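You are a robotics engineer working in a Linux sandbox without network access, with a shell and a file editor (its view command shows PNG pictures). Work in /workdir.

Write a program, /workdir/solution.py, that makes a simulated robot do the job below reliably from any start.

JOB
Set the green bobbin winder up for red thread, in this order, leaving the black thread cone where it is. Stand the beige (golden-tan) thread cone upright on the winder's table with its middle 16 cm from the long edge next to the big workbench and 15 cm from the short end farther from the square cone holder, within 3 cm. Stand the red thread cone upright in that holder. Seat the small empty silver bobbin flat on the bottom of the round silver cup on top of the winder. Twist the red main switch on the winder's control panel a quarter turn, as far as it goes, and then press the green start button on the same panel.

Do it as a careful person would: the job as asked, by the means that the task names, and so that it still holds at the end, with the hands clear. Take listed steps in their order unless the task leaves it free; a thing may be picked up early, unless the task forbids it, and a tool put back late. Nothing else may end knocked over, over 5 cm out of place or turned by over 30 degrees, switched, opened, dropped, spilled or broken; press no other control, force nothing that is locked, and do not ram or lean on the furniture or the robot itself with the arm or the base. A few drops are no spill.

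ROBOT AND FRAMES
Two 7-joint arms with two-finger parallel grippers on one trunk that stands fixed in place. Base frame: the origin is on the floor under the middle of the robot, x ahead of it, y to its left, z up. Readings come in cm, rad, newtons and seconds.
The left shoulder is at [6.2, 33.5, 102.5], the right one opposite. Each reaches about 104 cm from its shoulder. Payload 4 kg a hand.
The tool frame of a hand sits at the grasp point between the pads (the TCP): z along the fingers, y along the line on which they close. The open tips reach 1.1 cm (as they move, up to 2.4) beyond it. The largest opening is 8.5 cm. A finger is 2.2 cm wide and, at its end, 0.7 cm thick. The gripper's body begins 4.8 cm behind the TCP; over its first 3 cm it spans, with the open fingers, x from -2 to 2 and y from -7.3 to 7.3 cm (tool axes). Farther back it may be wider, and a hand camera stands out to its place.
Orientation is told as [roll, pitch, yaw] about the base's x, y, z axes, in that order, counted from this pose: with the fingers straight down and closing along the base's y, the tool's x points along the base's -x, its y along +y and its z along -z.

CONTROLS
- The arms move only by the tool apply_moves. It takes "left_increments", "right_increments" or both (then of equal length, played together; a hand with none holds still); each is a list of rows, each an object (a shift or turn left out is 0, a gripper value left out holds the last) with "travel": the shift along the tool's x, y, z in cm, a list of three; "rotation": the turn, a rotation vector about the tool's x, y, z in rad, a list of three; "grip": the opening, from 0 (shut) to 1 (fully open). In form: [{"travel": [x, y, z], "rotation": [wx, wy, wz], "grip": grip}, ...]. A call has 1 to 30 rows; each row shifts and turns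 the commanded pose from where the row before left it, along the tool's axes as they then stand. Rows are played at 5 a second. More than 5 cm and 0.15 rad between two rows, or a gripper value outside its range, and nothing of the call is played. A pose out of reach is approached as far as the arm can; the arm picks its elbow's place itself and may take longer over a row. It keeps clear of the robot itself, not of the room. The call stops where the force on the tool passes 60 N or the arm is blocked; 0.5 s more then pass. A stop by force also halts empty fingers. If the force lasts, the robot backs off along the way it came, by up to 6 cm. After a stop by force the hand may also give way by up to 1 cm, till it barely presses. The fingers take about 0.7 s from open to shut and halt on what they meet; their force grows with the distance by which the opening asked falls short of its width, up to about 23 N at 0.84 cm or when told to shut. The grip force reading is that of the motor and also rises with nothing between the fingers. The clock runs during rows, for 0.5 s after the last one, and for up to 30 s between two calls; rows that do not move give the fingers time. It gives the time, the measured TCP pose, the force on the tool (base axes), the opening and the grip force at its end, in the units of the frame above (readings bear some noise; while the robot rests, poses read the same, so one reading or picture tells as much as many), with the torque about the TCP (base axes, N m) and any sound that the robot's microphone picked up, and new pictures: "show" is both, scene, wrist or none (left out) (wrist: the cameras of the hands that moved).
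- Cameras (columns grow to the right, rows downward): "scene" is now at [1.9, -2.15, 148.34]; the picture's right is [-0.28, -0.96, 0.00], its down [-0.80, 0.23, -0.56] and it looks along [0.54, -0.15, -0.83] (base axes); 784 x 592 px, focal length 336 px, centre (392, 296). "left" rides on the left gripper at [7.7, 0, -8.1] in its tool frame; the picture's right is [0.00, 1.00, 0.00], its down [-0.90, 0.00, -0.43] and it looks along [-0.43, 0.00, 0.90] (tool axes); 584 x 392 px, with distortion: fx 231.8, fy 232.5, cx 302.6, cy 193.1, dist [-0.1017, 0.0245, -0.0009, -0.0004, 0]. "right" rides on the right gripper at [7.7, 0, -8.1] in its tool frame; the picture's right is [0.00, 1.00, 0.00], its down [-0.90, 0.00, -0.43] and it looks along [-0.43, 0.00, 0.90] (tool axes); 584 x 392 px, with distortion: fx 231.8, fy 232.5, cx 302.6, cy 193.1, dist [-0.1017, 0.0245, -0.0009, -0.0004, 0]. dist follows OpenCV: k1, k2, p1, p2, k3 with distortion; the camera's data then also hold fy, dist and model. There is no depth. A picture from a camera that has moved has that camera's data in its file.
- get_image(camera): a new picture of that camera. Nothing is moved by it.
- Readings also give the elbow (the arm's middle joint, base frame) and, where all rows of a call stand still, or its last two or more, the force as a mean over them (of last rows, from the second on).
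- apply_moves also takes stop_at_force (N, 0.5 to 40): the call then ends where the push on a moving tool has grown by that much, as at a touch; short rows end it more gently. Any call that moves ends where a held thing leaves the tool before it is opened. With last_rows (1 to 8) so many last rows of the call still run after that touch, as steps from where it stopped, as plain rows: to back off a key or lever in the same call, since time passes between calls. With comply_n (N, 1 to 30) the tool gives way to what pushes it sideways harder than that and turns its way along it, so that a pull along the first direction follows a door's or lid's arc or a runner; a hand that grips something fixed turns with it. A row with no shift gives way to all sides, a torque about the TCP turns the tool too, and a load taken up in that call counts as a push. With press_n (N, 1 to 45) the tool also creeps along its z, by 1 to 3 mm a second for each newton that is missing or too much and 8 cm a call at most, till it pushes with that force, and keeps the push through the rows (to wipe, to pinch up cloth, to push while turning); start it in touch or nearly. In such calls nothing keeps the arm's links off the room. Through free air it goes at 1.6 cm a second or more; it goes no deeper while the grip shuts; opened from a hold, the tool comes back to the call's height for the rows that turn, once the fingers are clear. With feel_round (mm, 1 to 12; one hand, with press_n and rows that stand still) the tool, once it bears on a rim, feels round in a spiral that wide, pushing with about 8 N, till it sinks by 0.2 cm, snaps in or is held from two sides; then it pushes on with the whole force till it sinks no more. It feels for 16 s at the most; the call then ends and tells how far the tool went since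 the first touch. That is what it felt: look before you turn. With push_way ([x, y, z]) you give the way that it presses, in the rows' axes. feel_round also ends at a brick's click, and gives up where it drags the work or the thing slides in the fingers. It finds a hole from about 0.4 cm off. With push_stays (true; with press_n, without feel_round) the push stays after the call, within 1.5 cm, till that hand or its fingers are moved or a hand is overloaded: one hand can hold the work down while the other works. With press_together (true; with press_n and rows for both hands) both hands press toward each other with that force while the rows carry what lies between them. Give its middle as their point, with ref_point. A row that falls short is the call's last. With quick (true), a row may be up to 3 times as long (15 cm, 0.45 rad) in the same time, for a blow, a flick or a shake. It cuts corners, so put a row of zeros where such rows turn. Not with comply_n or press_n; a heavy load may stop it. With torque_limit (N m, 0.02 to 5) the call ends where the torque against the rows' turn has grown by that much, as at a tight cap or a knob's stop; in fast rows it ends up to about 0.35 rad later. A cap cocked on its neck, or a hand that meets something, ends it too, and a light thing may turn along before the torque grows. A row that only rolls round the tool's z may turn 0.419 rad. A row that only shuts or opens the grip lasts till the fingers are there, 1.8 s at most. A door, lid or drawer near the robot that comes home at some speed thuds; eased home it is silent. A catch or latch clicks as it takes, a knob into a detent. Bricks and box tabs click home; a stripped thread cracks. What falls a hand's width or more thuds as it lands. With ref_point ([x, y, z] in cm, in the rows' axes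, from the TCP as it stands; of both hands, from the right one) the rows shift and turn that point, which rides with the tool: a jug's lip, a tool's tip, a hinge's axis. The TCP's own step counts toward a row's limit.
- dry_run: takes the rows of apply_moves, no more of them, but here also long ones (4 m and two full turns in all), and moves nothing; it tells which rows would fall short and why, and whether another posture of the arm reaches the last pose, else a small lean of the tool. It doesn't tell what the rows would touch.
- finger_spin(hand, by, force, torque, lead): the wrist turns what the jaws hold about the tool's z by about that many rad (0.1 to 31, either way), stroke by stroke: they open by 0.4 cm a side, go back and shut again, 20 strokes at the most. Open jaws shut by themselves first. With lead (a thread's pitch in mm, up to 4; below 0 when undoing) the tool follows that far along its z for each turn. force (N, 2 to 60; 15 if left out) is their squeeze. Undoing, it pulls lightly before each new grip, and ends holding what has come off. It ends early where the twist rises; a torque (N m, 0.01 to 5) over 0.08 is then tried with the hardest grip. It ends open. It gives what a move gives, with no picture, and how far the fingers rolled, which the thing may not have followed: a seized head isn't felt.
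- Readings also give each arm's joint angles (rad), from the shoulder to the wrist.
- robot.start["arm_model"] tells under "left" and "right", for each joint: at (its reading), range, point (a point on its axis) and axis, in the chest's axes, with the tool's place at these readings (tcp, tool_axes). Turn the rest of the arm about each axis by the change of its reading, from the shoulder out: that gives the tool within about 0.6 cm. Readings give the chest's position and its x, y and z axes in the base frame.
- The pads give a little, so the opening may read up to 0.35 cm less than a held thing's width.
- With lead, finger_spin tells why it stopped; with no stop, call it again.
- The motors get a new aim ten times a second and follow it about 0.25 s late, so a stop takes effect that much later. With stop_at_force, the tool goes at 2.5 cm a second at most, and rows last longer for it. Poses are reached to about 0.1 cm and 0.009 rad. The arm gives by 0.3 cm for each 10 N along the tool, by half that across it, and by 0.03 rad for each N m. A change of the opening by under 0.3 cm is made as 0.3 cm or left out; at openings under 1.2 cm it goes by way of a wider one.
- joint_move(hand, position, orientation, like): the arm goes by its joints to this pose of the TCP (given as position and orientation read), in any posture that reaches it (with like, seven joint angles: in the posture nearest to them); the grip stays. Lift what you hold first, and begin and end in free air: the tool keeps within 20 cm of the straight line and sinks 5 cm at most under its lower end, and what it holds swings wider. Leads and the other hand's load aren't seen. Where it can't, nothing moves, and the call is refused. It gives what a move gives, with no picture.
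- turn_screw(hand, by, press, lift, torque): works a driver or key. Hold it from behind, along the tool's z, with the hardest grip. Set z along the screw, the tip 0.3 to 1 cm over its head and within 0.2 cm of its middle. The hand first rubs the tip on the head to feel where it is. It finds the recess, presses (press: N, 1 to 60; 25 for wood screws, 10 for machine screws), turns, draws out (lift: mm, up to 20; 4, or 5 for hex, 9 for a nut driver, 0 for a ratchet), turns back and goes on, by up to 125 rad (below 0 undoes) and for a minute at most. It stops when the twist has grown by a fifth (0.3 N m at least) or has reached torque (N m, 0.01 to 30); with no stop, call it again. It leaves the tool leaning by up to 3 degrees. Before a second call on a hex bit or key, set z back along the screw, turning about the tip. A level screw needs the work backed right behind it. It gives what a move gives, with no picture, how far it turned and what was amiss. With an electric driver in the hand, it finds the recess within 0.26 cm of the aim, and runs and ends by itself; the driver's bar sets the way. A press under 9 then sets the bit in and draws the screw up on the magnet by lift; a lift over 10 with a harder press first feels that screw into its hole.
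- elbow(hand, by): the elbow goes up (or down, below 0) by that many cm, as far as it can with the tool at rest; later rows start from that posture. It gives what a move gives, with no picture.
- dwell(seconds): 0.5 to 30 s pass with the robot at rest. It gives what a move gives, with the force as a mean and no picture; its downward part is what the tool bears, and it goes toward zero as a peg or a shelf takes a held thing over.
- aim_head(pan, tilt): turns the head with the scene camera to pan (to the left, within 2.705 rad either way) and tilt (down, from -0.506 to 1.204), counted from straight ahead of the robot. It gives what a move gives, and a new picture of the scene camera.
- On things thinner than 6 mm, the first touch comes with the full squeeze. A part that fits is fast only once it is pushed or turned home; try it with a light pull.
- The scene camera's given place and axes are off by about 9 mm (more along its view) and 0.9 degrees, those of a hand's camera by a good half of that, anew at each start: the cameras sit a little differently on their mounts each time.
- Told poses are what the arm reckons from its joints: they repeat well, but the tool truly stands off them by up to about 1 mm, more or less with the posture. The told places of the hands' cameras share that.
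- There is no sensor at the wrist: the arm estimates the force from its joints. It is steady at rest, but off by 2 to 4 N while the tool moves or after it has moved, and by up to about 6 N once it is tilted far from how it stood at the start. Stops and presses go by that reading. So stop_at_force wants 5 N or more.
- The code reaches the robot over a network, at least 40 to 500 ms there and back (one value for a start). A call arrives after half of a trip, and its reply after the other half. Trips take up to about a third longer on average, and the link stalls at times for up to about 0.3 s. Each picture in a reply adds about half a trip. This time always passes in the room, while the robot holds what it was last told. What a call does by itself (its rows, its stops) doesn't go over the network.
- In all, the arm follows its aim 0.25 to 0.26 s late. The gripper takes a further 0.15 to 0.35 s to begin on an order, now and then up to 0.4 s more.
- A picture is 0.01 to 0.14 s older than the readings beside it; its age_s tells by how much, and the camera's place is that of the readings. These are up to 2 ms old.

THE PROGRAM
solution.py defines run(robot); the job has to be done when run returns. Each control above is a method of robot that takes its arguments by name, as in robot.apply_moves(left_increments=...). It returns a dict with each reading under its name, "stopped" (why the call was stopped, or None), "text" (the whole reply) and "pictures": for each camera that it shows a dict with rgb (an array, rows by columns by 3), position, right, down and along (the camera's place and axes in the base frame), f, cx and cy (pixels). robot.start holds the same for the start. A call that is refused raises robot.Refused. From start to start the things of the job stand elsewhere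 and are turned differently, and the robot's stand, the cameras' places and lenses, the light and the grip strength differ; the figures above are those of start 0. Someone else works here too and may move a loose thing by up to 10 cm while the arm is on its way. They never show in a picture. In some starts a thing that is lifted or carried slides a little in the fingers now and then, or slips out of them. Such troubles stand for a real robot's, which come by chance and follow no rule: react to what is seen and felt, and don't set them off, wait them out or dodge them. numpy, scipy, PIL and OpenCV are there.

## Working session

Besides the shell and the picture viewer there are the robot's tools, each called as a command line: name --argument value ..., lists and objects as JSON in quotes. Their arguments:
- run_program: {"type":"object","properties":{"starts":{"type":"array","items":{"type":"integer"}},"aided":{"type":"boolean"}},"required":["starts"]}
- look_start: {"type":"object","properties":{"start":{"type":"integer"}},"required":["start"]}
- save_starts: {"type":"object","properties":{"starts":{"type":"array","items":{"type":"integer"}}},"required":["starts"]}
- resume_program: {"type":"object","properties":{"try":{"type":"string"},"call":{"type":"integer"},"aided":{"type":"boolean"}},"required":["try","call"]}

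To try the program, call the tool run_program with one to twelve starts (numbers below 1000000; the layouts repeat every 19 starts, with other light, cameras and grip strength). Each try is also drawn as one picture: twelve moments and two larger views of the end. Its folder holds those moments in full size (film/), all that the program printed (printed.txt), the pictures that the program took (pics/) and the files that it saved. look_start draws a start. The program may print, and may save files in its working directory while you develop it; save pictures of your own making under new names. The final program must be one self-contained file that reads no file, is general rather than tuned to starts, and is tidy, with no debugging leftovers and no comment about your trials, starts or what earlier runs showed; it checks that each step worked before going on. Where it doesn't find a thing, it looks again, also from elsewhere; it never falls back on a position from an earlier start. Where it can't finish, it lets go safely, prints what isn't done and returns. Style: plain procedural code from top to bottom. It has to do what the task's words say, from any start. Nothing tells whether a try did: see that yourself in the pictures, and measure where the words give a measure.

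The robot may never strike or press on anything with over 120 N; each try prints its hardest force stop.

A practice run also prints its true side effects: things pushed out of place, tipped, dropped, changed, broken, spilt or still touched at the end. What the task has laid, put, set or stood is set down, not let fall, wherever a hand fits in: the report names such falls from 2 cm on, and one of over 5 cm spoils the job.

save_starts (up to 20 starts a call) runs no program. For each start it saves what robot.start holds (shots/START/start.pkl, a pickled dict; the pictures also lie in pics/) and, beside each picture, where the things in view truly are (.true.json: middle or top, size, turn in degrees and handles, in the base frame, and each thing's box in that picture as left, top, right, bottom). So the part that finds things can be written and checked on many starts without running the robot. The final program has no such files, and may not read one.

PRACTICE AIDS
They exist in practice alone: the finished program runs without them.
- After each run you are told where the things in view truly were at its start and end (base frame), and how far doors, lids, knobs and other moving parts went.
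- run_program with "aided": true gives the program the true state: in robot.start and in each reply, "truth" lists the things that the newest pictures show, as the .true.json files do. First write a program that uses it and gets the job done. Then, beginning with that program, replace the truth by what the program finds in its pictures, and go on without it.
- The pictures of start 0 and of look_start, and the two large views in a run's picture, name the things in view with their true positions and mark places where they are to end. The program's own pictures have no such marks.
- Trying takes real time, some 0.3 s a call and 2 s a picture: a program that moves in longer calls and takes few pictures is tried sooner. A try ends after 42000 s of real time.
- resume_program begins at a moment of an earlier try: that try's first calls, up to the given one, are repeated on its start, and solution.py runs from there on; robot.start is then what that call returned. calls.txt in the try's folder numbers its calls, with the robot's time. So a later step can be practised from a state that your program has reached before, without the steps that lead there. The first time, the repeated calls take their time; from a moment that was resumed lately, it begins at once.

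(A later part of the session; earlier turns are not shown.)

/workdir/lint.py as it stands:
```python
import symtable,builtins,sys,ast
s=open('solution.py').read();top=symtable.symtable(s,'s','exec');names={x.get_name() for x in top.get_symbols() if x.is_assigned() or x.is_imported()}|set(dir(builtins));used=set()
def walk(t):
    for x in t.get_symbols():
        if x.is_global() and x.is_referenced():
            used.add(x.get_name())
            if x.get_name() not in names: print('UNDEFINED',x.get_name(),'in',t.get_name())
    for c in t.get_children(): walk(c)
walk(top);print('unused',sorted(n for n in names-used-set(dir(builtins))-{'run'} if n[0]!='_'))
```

```bash
cd /workdir && ls && wc -l src/*.py && cat build.sh
```

```text
H.pkl
build.sh
c1.py
cases.py
data.py
dev.py
dump.py
e1
e2
geo.py
k1.py
lint.py
m1.py
m2.py
m3.py
m4.py
m5.py
mv.py
o1
o2
pics
runs
shots
show.py
solution.py
sp.sh
src
start0
t1.py
t2.py
t3.py
t4.py
t5.py
tf.py
tr.py
v
v1.py
v2.py
v3.py
v4.py
v5.py
v6.py
v7.py
v8.py
w1.py
w2.py
w3.py
w4.py
zb.py
  440 src/a_model.py
   53 src/b_truth.py
  472 src/b_vision.py
  491 src/c_steps.py
   23 src/x1.py
   10 src/x2.py
   50 src/x_base.py
   35 src/y_rim.py
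   16 src/y_rim2.py
   42 src/z_dev.py
 1632 total
#!/bin/sh
# ./build.sh [extra parts]  e.g. ./build.sh src/z_dev.py
cd /workdir; cat src/a_model.py src/b_vision.py src/c_steps.py "$@" > solution.py; python3 -c "compile(open('solution.py').read(),'s','exec')"; wc -l solution.py
python3 lint.py
```

```bash
cd /workdir && cat src/a_model.py
```

```text
"""Set the bobbin winder up for red thread.

Lengths are in cm, angles in rad, and poses are 4 x 4 matrices. The table frame has its origin in the middle of the
table's top, x from the holder's end to the far end, y toward the workbench and z up. The dict `job` holds the robot,
its newest readings and all that has been seen so far.
"""
import itertools

import cv2
import numpy as np
from scipy.ndimage import map_coordinates
from scipy.optimize import least_squares
from scipy.sparse.csgraph import dijkstra
from scipy.spatial.transform import Rotation

# The build of the winder and its table, in the table frame.
TABLE_HEIGHT = 78.0
TABLE_HALF = np.array([40.0, 22.0])
BEIGE_PLACE = np.array([TABLE_HALF[0] - 15.0, TABLE_HALF[1] - 16.0, 0.0])
HOLDER = np.array([-30.03, 6.05, 0.5])
CUP = np.array([4.97, -2.88, 3.6])
# The panel frame: origin on the switch's axis, x to the right, y up the panel, z out of it.
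PANEL = np.array([[1, 0, 0, -16.7], [0, 0.5, -0.866025, -6.95], [0, 0.866025, 0.5, 8.5], [0, 0, 0, 1]])
BUTTON = np.array([9.4, 0.62, 1.2])
SWITCH_OFF, SWITCH_ON = np.pi / 4, -np.pi / 4

# Loose things as stacks of (radius, bottom, top) along their own z.
CONE_SHAPE = [(3.5, 0.0, 3.0), (3.2, 3.0, 7.0), (2.85, 7.0, 10.8), (1.0, 10.8, 12.8)]
CONE_TAPER = 0.175
SHAPES = {"beige": CONE_SHAPE, "red": CONE_SHAPE, "black": CONE_SHAPE, "bobbin": [(1.25, 0.0, 1.4)]}

STEPS = {"beige": "stand the beige cone on the table", "red": "stand the red cone in the holder",
         "bobbin": "seat the bobbin in the cup", "switch": "turn the main switch on", "button": "press the start button"}
# Where each thing goes, and how far off that place it may be put.
PLACES = {"beige": (BEIGE_PLACE, 1.2), "red": (HOLDER, 0.0), "bobbin": (CUP, 0.0)}

FULL_OPENING = 8.5
FINGERS_DOWN = np.diag([-1.0, 1.0, -1.0])
HAND_CAMERA = np.array([[0, -0.9028, -0.4301, 7.7], [1, 0, 0, 0], [0, -0.4301, 0.9028, -8.1], [0, 0, 0, 1]])
# The least room on a way: as it is first planned, and as it is planned anew with the thing already in the hand.
PLANNED_GAP, LEAST_GAP = 0.55, 0.2


# ---------------------------------------------------------------- poses

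def shift(x=0.0, y=0.0, z=0.0):
    pose = np.eye(4)
    pose[:3, 3] = x, y, z
    return pose


def turn(x=0.0, y=0.0, z=0.0):
    pose = np.eye(4)
    pose[:3, :3] = Rotation.from_rotvec([x, y, z]).as_matrix()
    return pose


def unit(v):
    return v / np.maximum(np.linalg.norm(v, axis=-1, keepdims=True), 1e-9)


def carry_points(pose, points):
    return np.asarray(points, float) @ pose[:3, :3].T + pose[:3, 3]


def pointing(yaw, tilt):
    """The tool leaning by tilt from straight down toward the heading yaw, with its camera on the upper side."""
    return turn(z=yaw) @ turn(y=-tilt) @ turn(x=np.pi)


def turn_between(a, b):
    """The rotation vectors, in base axes, that take the poses a to the poses b."""
    relative = b[..., :3, :3] @ np.swapaxes(a[..., :3, :3], -1, -2)
    return Rotation.from_matrix(relative.reshape(-1, 3, 3)).as_rotvec().reshape(relative.shape[:-1])


def line_of_poses(a, b, step, step_turn):
    """Even steps from the poses a (left out) to the poses b."""
    way, spin = b[..., :3, 3] - a[..., :3, 3], turn_between(a, b)
    count = max(np.linalg.norm(way, axis=-1).max() / step, np.linalg.norm(spin, axis=-1).max() / step_turn, 1)
    poses = []
    for part in np.linspace(0, 1, int(np.ceil(count)) + 1)[1:]:
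        pose = np.array(np.broadcast_arrays(a, b)[0])
        pose[..., :3, :3] = Rotation.from_rotvec(spin * part).as_matrix() @ a[..., :3, :3]
        pose[..., :3, 3] += way * part
        poses.append(pose)
    return poses


# ---------------------------------------------------------------- the arms

def forward(arm, q):
    """For rows of joint angles: points on the joints' axes, those axes, and the tool's poses."""
    frame = np.broadcast_to(np.eye(4), (len(q), 4, 4))
    points, axes = [], []
    for axis, point, twist, angle in zip(arm["axis"], arm["point"], arm["twist"], (q - arm["at"]).T):
        points.append(frame[:, :3, :3] @ point + frame[:, :3, 3])
        axes.append(frame[:, :3, :3] @ axis)
        angle = angle[:, None, None]
        frame = frame @ (np.eye(4) + np.sin(angle) * twist + (1 - np.cos(angle)) * (twist @ twist))
    return np.stack(points, 1), np.stack(axes, 1), frame @ arm["tool"]


def read_arm(start, hand):
    model = start["arm_model"][hand]
    chest = shift(*start["chest position"])
    chest[:3, :3] = np.transpose(start["chest axes"])
    tool = shift(*model["tcp"])
    tool[:3, :3] = Rotation.from_matrix(np.transpose(model["tool_axes"])).as_matrix()
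    arm = {"axis": unit(np.array(model["axis"]) @ chest[:3, :3].T), "point": carry_points(chest, model["point"]),
           "at": np.array(model["at"]), "range": np.array(model["range"]), "tool": chest @ tool,
           "twist": np.zeros((7, 4, 4))}
    for twist, axis, point in zip(arm["twist"], arm["axis"], arm["point"]):
        twist[:3, :3] = np.cross(np.eye(3), axis)
        twist[:3, 3] = np.cross(point, axis)
    points, axes, tool = (part[0] for part in forward(arm, np.zeros((1, 7))))
    arm["sign"] = np.sign(axes[np.arange(7), [2, 1, 2, 1, 2, 1, 2]])
    arm["shoulder"] = np.array([*points[0, :2], points[1, 2]])
    arm["lengths"] = np.diff([points[1, 2], points[3, 2], points[5, 2], tool[2, 3]])
    arm["straight"] = tool[:3, :3]
    return arm


def settle(arm, q, poses, rounds=3):
    """Bring the tool to the poses by the least joint motion, as the arm itself does. Also tells where that worked."""
    for done in range(rounds + 1):
        points, axes, tool = forward(arm, q)
        miss = np.concatenate([(poses[..., :3, 3] - tool[:, :3, 3]) / 100, turn_between(tool, poses)], 1)
        if done == rounds:
            return q, np.abs(miss).max(1) < 0.002
        rates = np.concatenate([np.cross(axes, tool[:, None, :3, 3] - points) / 100, axes], 2)
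        push = np.linalg.solve(np.swapaxes(rates, 1, 2) @ rates + 2e-5 * np.eye(6), miss[..., None])
        q = q + np.clip((rates @ push)[..., 0], -0.5, 0.5)


def ball_joint_angles(frames, flip):
    """The turns about z, y and z that give the frames; flip (1 or -1) picks one of the two ways."""
    return [np.arctan2(flip * frames[:, 1, 2], flip * frames[:, 0, 2]),
            flip * np.arccos(np.clip(frames[:, 2, 2], -1, 1)),
            np.arctan2(flip * frames[:, 2, 1], -flip * frames[:, 2, 0])]


def postures(arm, poses, swings=(-1.05, -0.7, -0.35, 0.0, 0.35, 0.7, 1.05)):
    """Joint angles that reach the poses with the elbow swung from upright by each swing, and the pose each is for."""
    upper, fore, hand = arm["lengths"]
    lines = poses[:, :3, 3] - hand * poses[:, :3, 2] - arm["shoulder"]
    spans = np.linalg.norm(lines, axis=1)
    near = np.flatnonzero((spans < upper + fore - 0.1) & (spans > abs(upper - fore) + 5))
    cases = np.array(list(itertools.product(near, swings, (1, -1)))).reshape(-1, 3)
    which, swing, flip = cases[:, 0].astype(int), cases[:, 1:2], cases[:, 2]
    if not len(which):
        return np.zeros((0, 7)), which
    span, along = spans[which, None], unit(lines[which])
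    side = unit(np.cross(along, [0, 0, 1]))
    reach = (span ** 2 + upper ** 2 - fore ** 2) / (2 * span)
    out = np.cos(swing) * np.cross(side, along) + np.sin(swing) * side
    elbow = reach * along + np.sqrt(upper ** 2 - reach ** 2) * out
    first, second = unit(elbow), unit(lines[which] - elbow)
    hinge = unit(np.cross(first, second))
    wrist = np.stack([np.cross(hinge, second), hinge, second], 1) @ poses[which, :3, :3] @ arm["straight"].T
    q = np.stack(ball_joint_angles(np.stack([np.cross(hinge, first), hinge, first], 2), np.ones(len(which)))
                 + [np.arccos(np.clip((first * second).sum(1), -1, 1))] + ball_joint_angles(wrist, flip), 1)
    q, reached = settle(arm, q * arm["sign"], poses[which], 4)
    q = (q + np.pi) % (2 * np.pi) - np.pi
    good = reached & (joint_room(arm, q) > 0.12)
    return q[good], which[good]


def joint_room(arm, q):
    return np.minimum(q - arm["range"][:, 0], arm["range"][:, 1] - q).min(-1)


def tip_reach(width):
    """How far the fingertips stand beyond the TCP at this opening."""
    return np.sqrt(32.66 - (width / 2 - 0.55) ** 2) - 3.255


def hand_balls(width):
    """The hand as balls (x, y, z, radius) in the tool frame; the first twelve are the pads."""
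    tip, half = tip_reach(width), width / 2
    pads = [(x, s * (half + 0.35), tip - back, 0.45) for s in (-1, 1) for x in (-0.65, 0.65) for back in (0.45, 1.7, 3)]
    links = [(0, s * y, z, r) for s in (-1, 1) for y, z, r in
             [(half + 1.2, tip - 4.6, 1.4), (0.55 * half + 1.3, tip - 7, 2.0), (4.7 + 0.25 * half, tip - 7.4, 1.6),
              (4.7, -9, 1.9)]]
    body = [(0, 0, -8.7, 3.9), (0, 0, -12.5, 4.3), (0, 0, -17, 4.8), (0, 0, -22, 5.2), (0, 0, -26.5, 5.5),
            (8.4, 0, -9.6, 3.2), (5.5, 0, -12.5, 2.8), (6, -2.8, -17, 3.2), (6, 2.8, -17, 3.2)]
    return np.array(pads + links + body)


def arm_balls(arm, q, width):
    """The middles and radii of the balls that enclose hand and arm, for rows of joint angles."""
    points, _, tool = forward(arm, q)
    balls = hand_balls(width)
    hand = balls[:, :3] @ np.swapaxes(tool[:, :3, :3], 1, 2) + tool[:, None, :3, 3]
    upper = points[:, [1]] + np.array([0.45, 0.63, 0.82, 1.0])[:, None] * (points[:, [3]] - points[:, [1]])
    fore = points[:, [3]] + np.array([0.25, 0.5, 0.75, 1.0])[:, None] * (points[:, [5]] - points[:, [3]])
    return np.concatenate([hand, upper, fore], 1), np.r_[balls[:, 3], 6.0, 6.0, 6.5, 7.5, 6.0, 5.5, 5.5, 6.5]


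# ---------------------------------------------------------------- what is in the way

def box(frame, low, high):
    low, high = np.array(low, float), np.array(high, float)
    return np.linalg.inv(frame @ shift(*(low + high) / 2)), (high - low) / 2, 0.0, None


def drum(frame, radius, bottom, top, ring=0.0):
    """A cylinder about z or, given a ring's radius, a wall that reaches radius to each side of that ring."""
    return np.linalg.inv(frame @ shift(z=(bottom + top) / 2)), np.array([radius, 0, (top - bottom) / 2]), 0.0, ring


def rod(a, b, radius):
    a, b = np.array(a, float), np.array(b, float)
    frame = shift(*(a + b) / 2)
    frame[:3, :3] = Rotation.align_vectors([unit(b - a + 1e-6)], [[0, 0, 1]])[0].as_matrix()
    return np.linalg.inv(frame), np.array([0, 0, np.linalg.norm(b - a) / 2]), radius, None


def distance_to(solids, points):
    """The distance from each point to the nearest solid, below zero inside one."""
    flat = np.asarray(points, np.float32).reshape(-1, 3).T
    nearest = np.full(flat.shape[1], 99.0, np.float32)
    for inverse, half, rounding, ring in solids:
        local = np.float32(inverse[:3, :3]) @ flat + np.float32(inverse[:3, 3:])
        if ring is not None:
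            local[0], local[1] = np.hypot(local[0], local[1]) - ring, 0
        over = np.abs(local) - np.float32(half)[:, None]
        outside = np.sqrt((np.maximum(over, 0) ** 2).sum(0))
        nearest = np.minimum(nearest, outside + np.minimum(over.max(0), 0) - rounding)
    return nearest.reshape(np.shape(points)[:-1])


def winder_solids(table):
    panel, motor = table @ PANEL, table @ shift(0, 8, 8.5) @ turn(y=np.pi / 2)
    return [box(table, (-22, -6.9, 0), (11.7, 13.2, 3)), box(table, (-11.3, 4.4, 12), (-4.6, 11.4, 17)),
            box(table, (-21.9, -5, 3), (-2.3, -1.5, 10)), box(panel, (-5.2, -4.8, -2.7), (14.4, 4.9, 0)),
            drum(panel, 2.1, 0, 3.5), drum(panel @ shift(*BUTTON[:2]), 1.75, 0, BUTTON[2]),
            drum(motor, 5.5, -15.7, 1.5), drum(motor, 2.6, 1.5, 3.9)]


def room_solids(table):
    """The space to keep out of around the table: the workbench with its bags, the heel nailer, the stands beyond."""
    nailer = table @ shift(-47, -71, 0) @ turn(z=0.49)
    return [box(table, (-39, 35, -78), (250, 140, 13)), box(table, (-26, 40, 0), (36, 100, 33)),
            box(nailer, (-32, -30, -78), (19, 31, 21)), drum(nailer, 9, 21, 72),
            box(nailer, (-70, -22, 68), (24, 20, 120)), box(nailer, (-60, -18, -78), (-30, 18, 70)),
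            box(nailer, (-32, 15, 26), (-14, 46, 64)), box(table, (75, -150, -78), (200, 35, 90))]


def thing_solids(job, without=()):
    return [drum(pose, *part) for name, pose in job["things"].items() if name not in without for part in SHAPES[name]]


def arm_solids(job, hand):
    points, _, tool = (part[0] for part in forward(job["arms"][hand], joints(job, hand)[None]))
    return [rod(points[1], points[3], 7.5), rod(points[3], points[5], 7.0),
            rod(points[5], carry_points(tool, (0, 0, -14)), 6.5), box(tool, (-4, -7.5, -20), (11.5, 7.5, 2.5))]


def surroundings(job, hand, without=()):
    """All that this arm has to keep clear of, apart from the winder and the table. A missing cone may be anywhere."""
    table = job["table"]
    solids = [box(np.eye(4), (-14, -52, 80), (16, 52, 89.6)), rod((-3, 0, 90), (-3, 0, 140), 5),
              rod((-2, -6, 150), (-2, 6, 150), 10), box(table @ shift(*HOLDER[:2]), (-6, -6, 0), (6, 6, 1.5)),
              drum(table @ shift(*CUP), 0.15, 0, 0.4, ring=3.55)]
    solids += [rod(arm["point"][0], arm["shoulder"], 6.5) for arm in job["arms"].values()]
    solids += [solid for other in job["arms"] if other != hand for solid in arm_solids(job, other)]
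    if any(cone not in job["things"] for cone in ("beige", "red", "black")):
        solids.append(box(table, (*-TABLE_HALF, 0), (*TABLE_HALF, CONE_SHAPE[-1][2])))
    return solids + room_solids(table) + thing_solids(job, without)


def obstacles(job, hand, without=()):
    return winder_solids(job["table"]) + surroundings(job, hand, without)


def posture_cost(job, hand, q, width, solids):
    """For rows of joint angles: a cost that grows near obstacles and joint limits, and the narrowest gap."""
    arm = job["arms"][hand]
    middles, radii = arm_balls(arm, q, width)
    gaps = distance_to(solids, middles)
    top = [box(job["table"], (*-TABLE_HALF, -78), (*TABLE_HALF, 0))]
    gaps[:, 12:] = np.minimum(gaps[:, 12:], distance_to(top, middles[:, 12:]))
    gaps -= radii
    room = joint_room(arm, q)
    cost = (4 * np.exp(-np.maximum(gaps, 0) / np.clip(0.4 + 0.25 * radii, 0, 2))).sum(1) ** 0.7
    cost += 6 * np.exp(-np.maximum(room, 0) / 0.12)
    return cost, np.where(room > 0.1, gaps.min(1), -1)


def follow(job, hand, q, corners, width, solids, load=None, cost=None, least=LEAST_GAP):
    """Work out straight tool moves through the corners from rows of joint angles, with load as balls in the tool frame.

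    Gives the joint angles at the end and the highest cost so far, which is infinite where the move can't be made.
    """
    arm = job["arms"][hand]
    q, cost = q.copy(), np.zeros(len(q)) if cost is None else cost.copy()
    alive = np.flatnonzero(np.isfinite(cost))
    for before, corner in zip([forward(arm, q)[2]] + corners, corners):
        before, corner = (np.broadcast_to(pose, (len(q), 4, 4)) for pose in (before, corner))
        for poses in line_of_poses(before, corner, 3.0, 0.2) if len(alive) else []:
            moved, reached = settle(arm, q[alive], poses[alive], 2)
            here, gap = posture_cost(job, hand, moved, width, solids)
            if load is not None:
                middles = load[alive, :, :3] @ np.swapaxes(poses[alive, :3, :3], 1, 2) + poses[alive, None, :3, 3]
                gap = np.minimum(gap, (distance_to(solids, middles) - load[alive, :, 3]).min(1))
            bent = np.abs(moved[:, 3]) > 0.12 + 0.5 * least
            good = reached & bent & (gap > least) & (np.abs(moved - q[alive]).max(1) < 0.5)
            q[alive], cost[alive] = moved, np.where(good, np.maximum(cost[alive], here), np.inf)
            alive = alive[good]
            if not len(alive):
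                break
    return q, cost


# ---------------------------------------------------------------- moving

def joints(job, hand):
    return np.array(job["now"][hand + "_joint angles"], float)


def tool_pose(reading, hand):
    pose = shift(*reading[hand + "_position"])
    pose[:3, :3] = Rotation.from_euler("xyz", reading[hand + "_orientation"]).as_matrix() @ FINGERS_DOWN
    return pose


def opening(job):
    return job["now"][job["hand"] + "_width"]


def go_straight(job, pose, step=2.5, step_turn=0.1, **options):
    """Move the working hand straight to the pose. Gives why it stopped short, or None."""
    hand = job["hand"]
    poses = [job["aim"][hand]] + line_of_poses(job["aim"][hand], pose, step, step_turn)
    steps = [np.linalg.inv(a) @ b for a, b in zip(poses, poses[1:])]
    rows = [{"travel": s[:3, 3].tolist(), "rotation": turn_between(np.eye(4), s).tolist()} for s in steps]
    for first in range(0, len(rows), 30):
        try:
            job["now"] = job["robot"].apply_moves(**{hand + "_increments": rows[first:first + 30]}, **options)
            why = job["now"]["stopped"]
        except job["robot"].Refused:
            why = "refused"
        if why:
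            break
    reached = tool_pose(job["now"], hand)
    if not why and np.linalg.norm(reached[:3, 3] - pose[:3, 3]) > 1.0:
        why = "fell short"
    job["aim"][hand] = reached if why else pose
    return why


def set_opening(job, width):
    rows = [{"grip": float(np.clip(width / FULL_OPENING, 0, 1))}, {}]
    job["now"] = job["robot"].apply_moves(**{job["hand"] + "_increments": rows})
    if job["now"]["stopped"]:
        job["aim"][job["hand"]] = tool_pose(job["now"], job["hand"])
    return opening(job)


def joint_route(job, hand, goal):
    """Joint angles to pass through on a free way to the goal, or None."""
    arm, start, solids = job["arms"][hand], joints(job, hand), obstacles(job, hand)
    width = job["now"][hand + "_width"]

    def gap_along(a, b):
        q = a + np.linspace(0, 1, int(np.abs(b - a).max() / 0.04) + 2)[:, None] * (b - a)
        lowest = forward(arm, q)[2][:, 2, 3].min() - TABLE_HEIGHT - 2.5
        return min(posture_cost(job, hand, q, width, solids)[1].min(), lowest)

    def raised(q):
        for height in (8, 16, 26):
            high, reached = settle(arm, q[None], shift(z=height) @ forward(arm, q[None])[2], 8)
            if reached[0]:
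                yield high[0]

    at_ends = min(gap_along(start, start), gap_along(goal, goal))
    scatter = np.random.default_rng(0).normal(size=(400, 7)) * np.linspace(0.1, 0.9, 400)[:, None]
    scatter += start + np.resize([0.15, 0.5, 0.85], (400, 1)) * (goal - start)
    scatter = scatter[posture_cost(job, hand, scatter, width, solids)[1] > 3]
    stops = [start, goal, *raised(start), *raised(goal), *scatter[:80]]
    for wanted in (min(2.5, at_ends - 0.3), min(1.2, at_ends - 0.6)):
        if gap_along(start, goal) > wanted:
            return [start, goal]
        outward = [q for q in stops if gap_along(start, q) > wanted]
        inward = [q for q in stops if gap_along(q, goal) > wanted]
        routes = [[start, a, b, goal] for a in outward for b in inward]
        routes.sort(key=lambda route: np.linalg.norm(np.diff(route, axis=0), axis=1).sum())
        for route in routes[:120]:
            if gap_along(route[1], route[2]) > wanted:
                return route
    return None


def go_by_joints(job, hand, route):
    """Run a joint route in pieces short enough for the tool to stay near a straight line."""
    arm = job["arms"][hand]
    pieces = [(a, b) for a, b in zip(route, route[1:]) if np.abs(b - a).max() > 0.003]
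    while pieces:
        a, b = pieces.pop(0)
        first, middle, pose = forward(arm, np.array([a, (a + b) / 2, b]))[2]
        bulge = np.linalg.norm(middle[:3, 3] - (first[:3, 3] + pose[:3, 3]) / 2)
        if bulge > 4.0 or np.abs(b - a).max() > 1.6:
            pieces[:0] = [(a, (a + b) / 2), ((a + b) / 2, b)]
            continue
        angles = Rotation.from_matrix(pose[:3, :3] @ FINGERS_DOWN).as_euler("xyz")
        try:
            job["now"] = job["robot"].joint_move(hand=hand, position=pose[:3, 3].tolist(), orientation=angles.tolist(),
                                                 like=b.tolist())
        except job["robot"].Refused:
            return False
        if job["now"]["stopped"] or np.abs(joints(job, hand) - b).max() > 0.25:
            job["aim"][hand] = tool_pose(job["now"], hand)
            return False
        job["aim"][hand] = pose
    return True


def go_to_best(job, hand, q, cost):
    """Take the arm to the cheapest of these postures that has a free way to it. Tells whether it got there."""
    cost = cost + 0.5 * np.abs(q - joints(job, hand)).max(1)
    for index in np.argsort(cost)[:6]:
        route = joint_route(job, hand, q[index]) if np.isfinite(cost[index]) else None
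        if route is not None and go_by_joints(job, hand, route):
            return True
    return False


def park(job, hand):
    """Take an arm that isn't needed out of the space over the table."""
    arm = job["arms"][hand]
    poses = np.array([shift(*arm["shoulder"][:2], height) @ turn(z=bearing) @ shift(reach) @ pointing(yaw, 0)
                      for bearing in np.radians(np.arange(-75, 76, 15)) for reach in (34, 44) for height in (112, 122)
                      for yaw in (-2.4, 0.0, 2.4)])
    q = np.vstack([postures(arm, poses, (-0.3, 0.0, 0.3))[0], joints(job, hand)])
    cost, gap = posture_cost(job, hand, q, FULL_OPENING, obstacles(job, hand))
    space = [box(job["table"], (-38, -22, 0), (40, 22, 80))]
    crowding = np.maximum(0, 22 - distance_to(space, arm_balls(arm, q, FULL_OPENING)[0]).min(1))
    if crowding[-1] > crowding[gap > 3].min(initial=99) + 3:
        go_to_best(job, hand, q, np.where(gap > 3, cost + 0.5 * crowding, np.inf))
```

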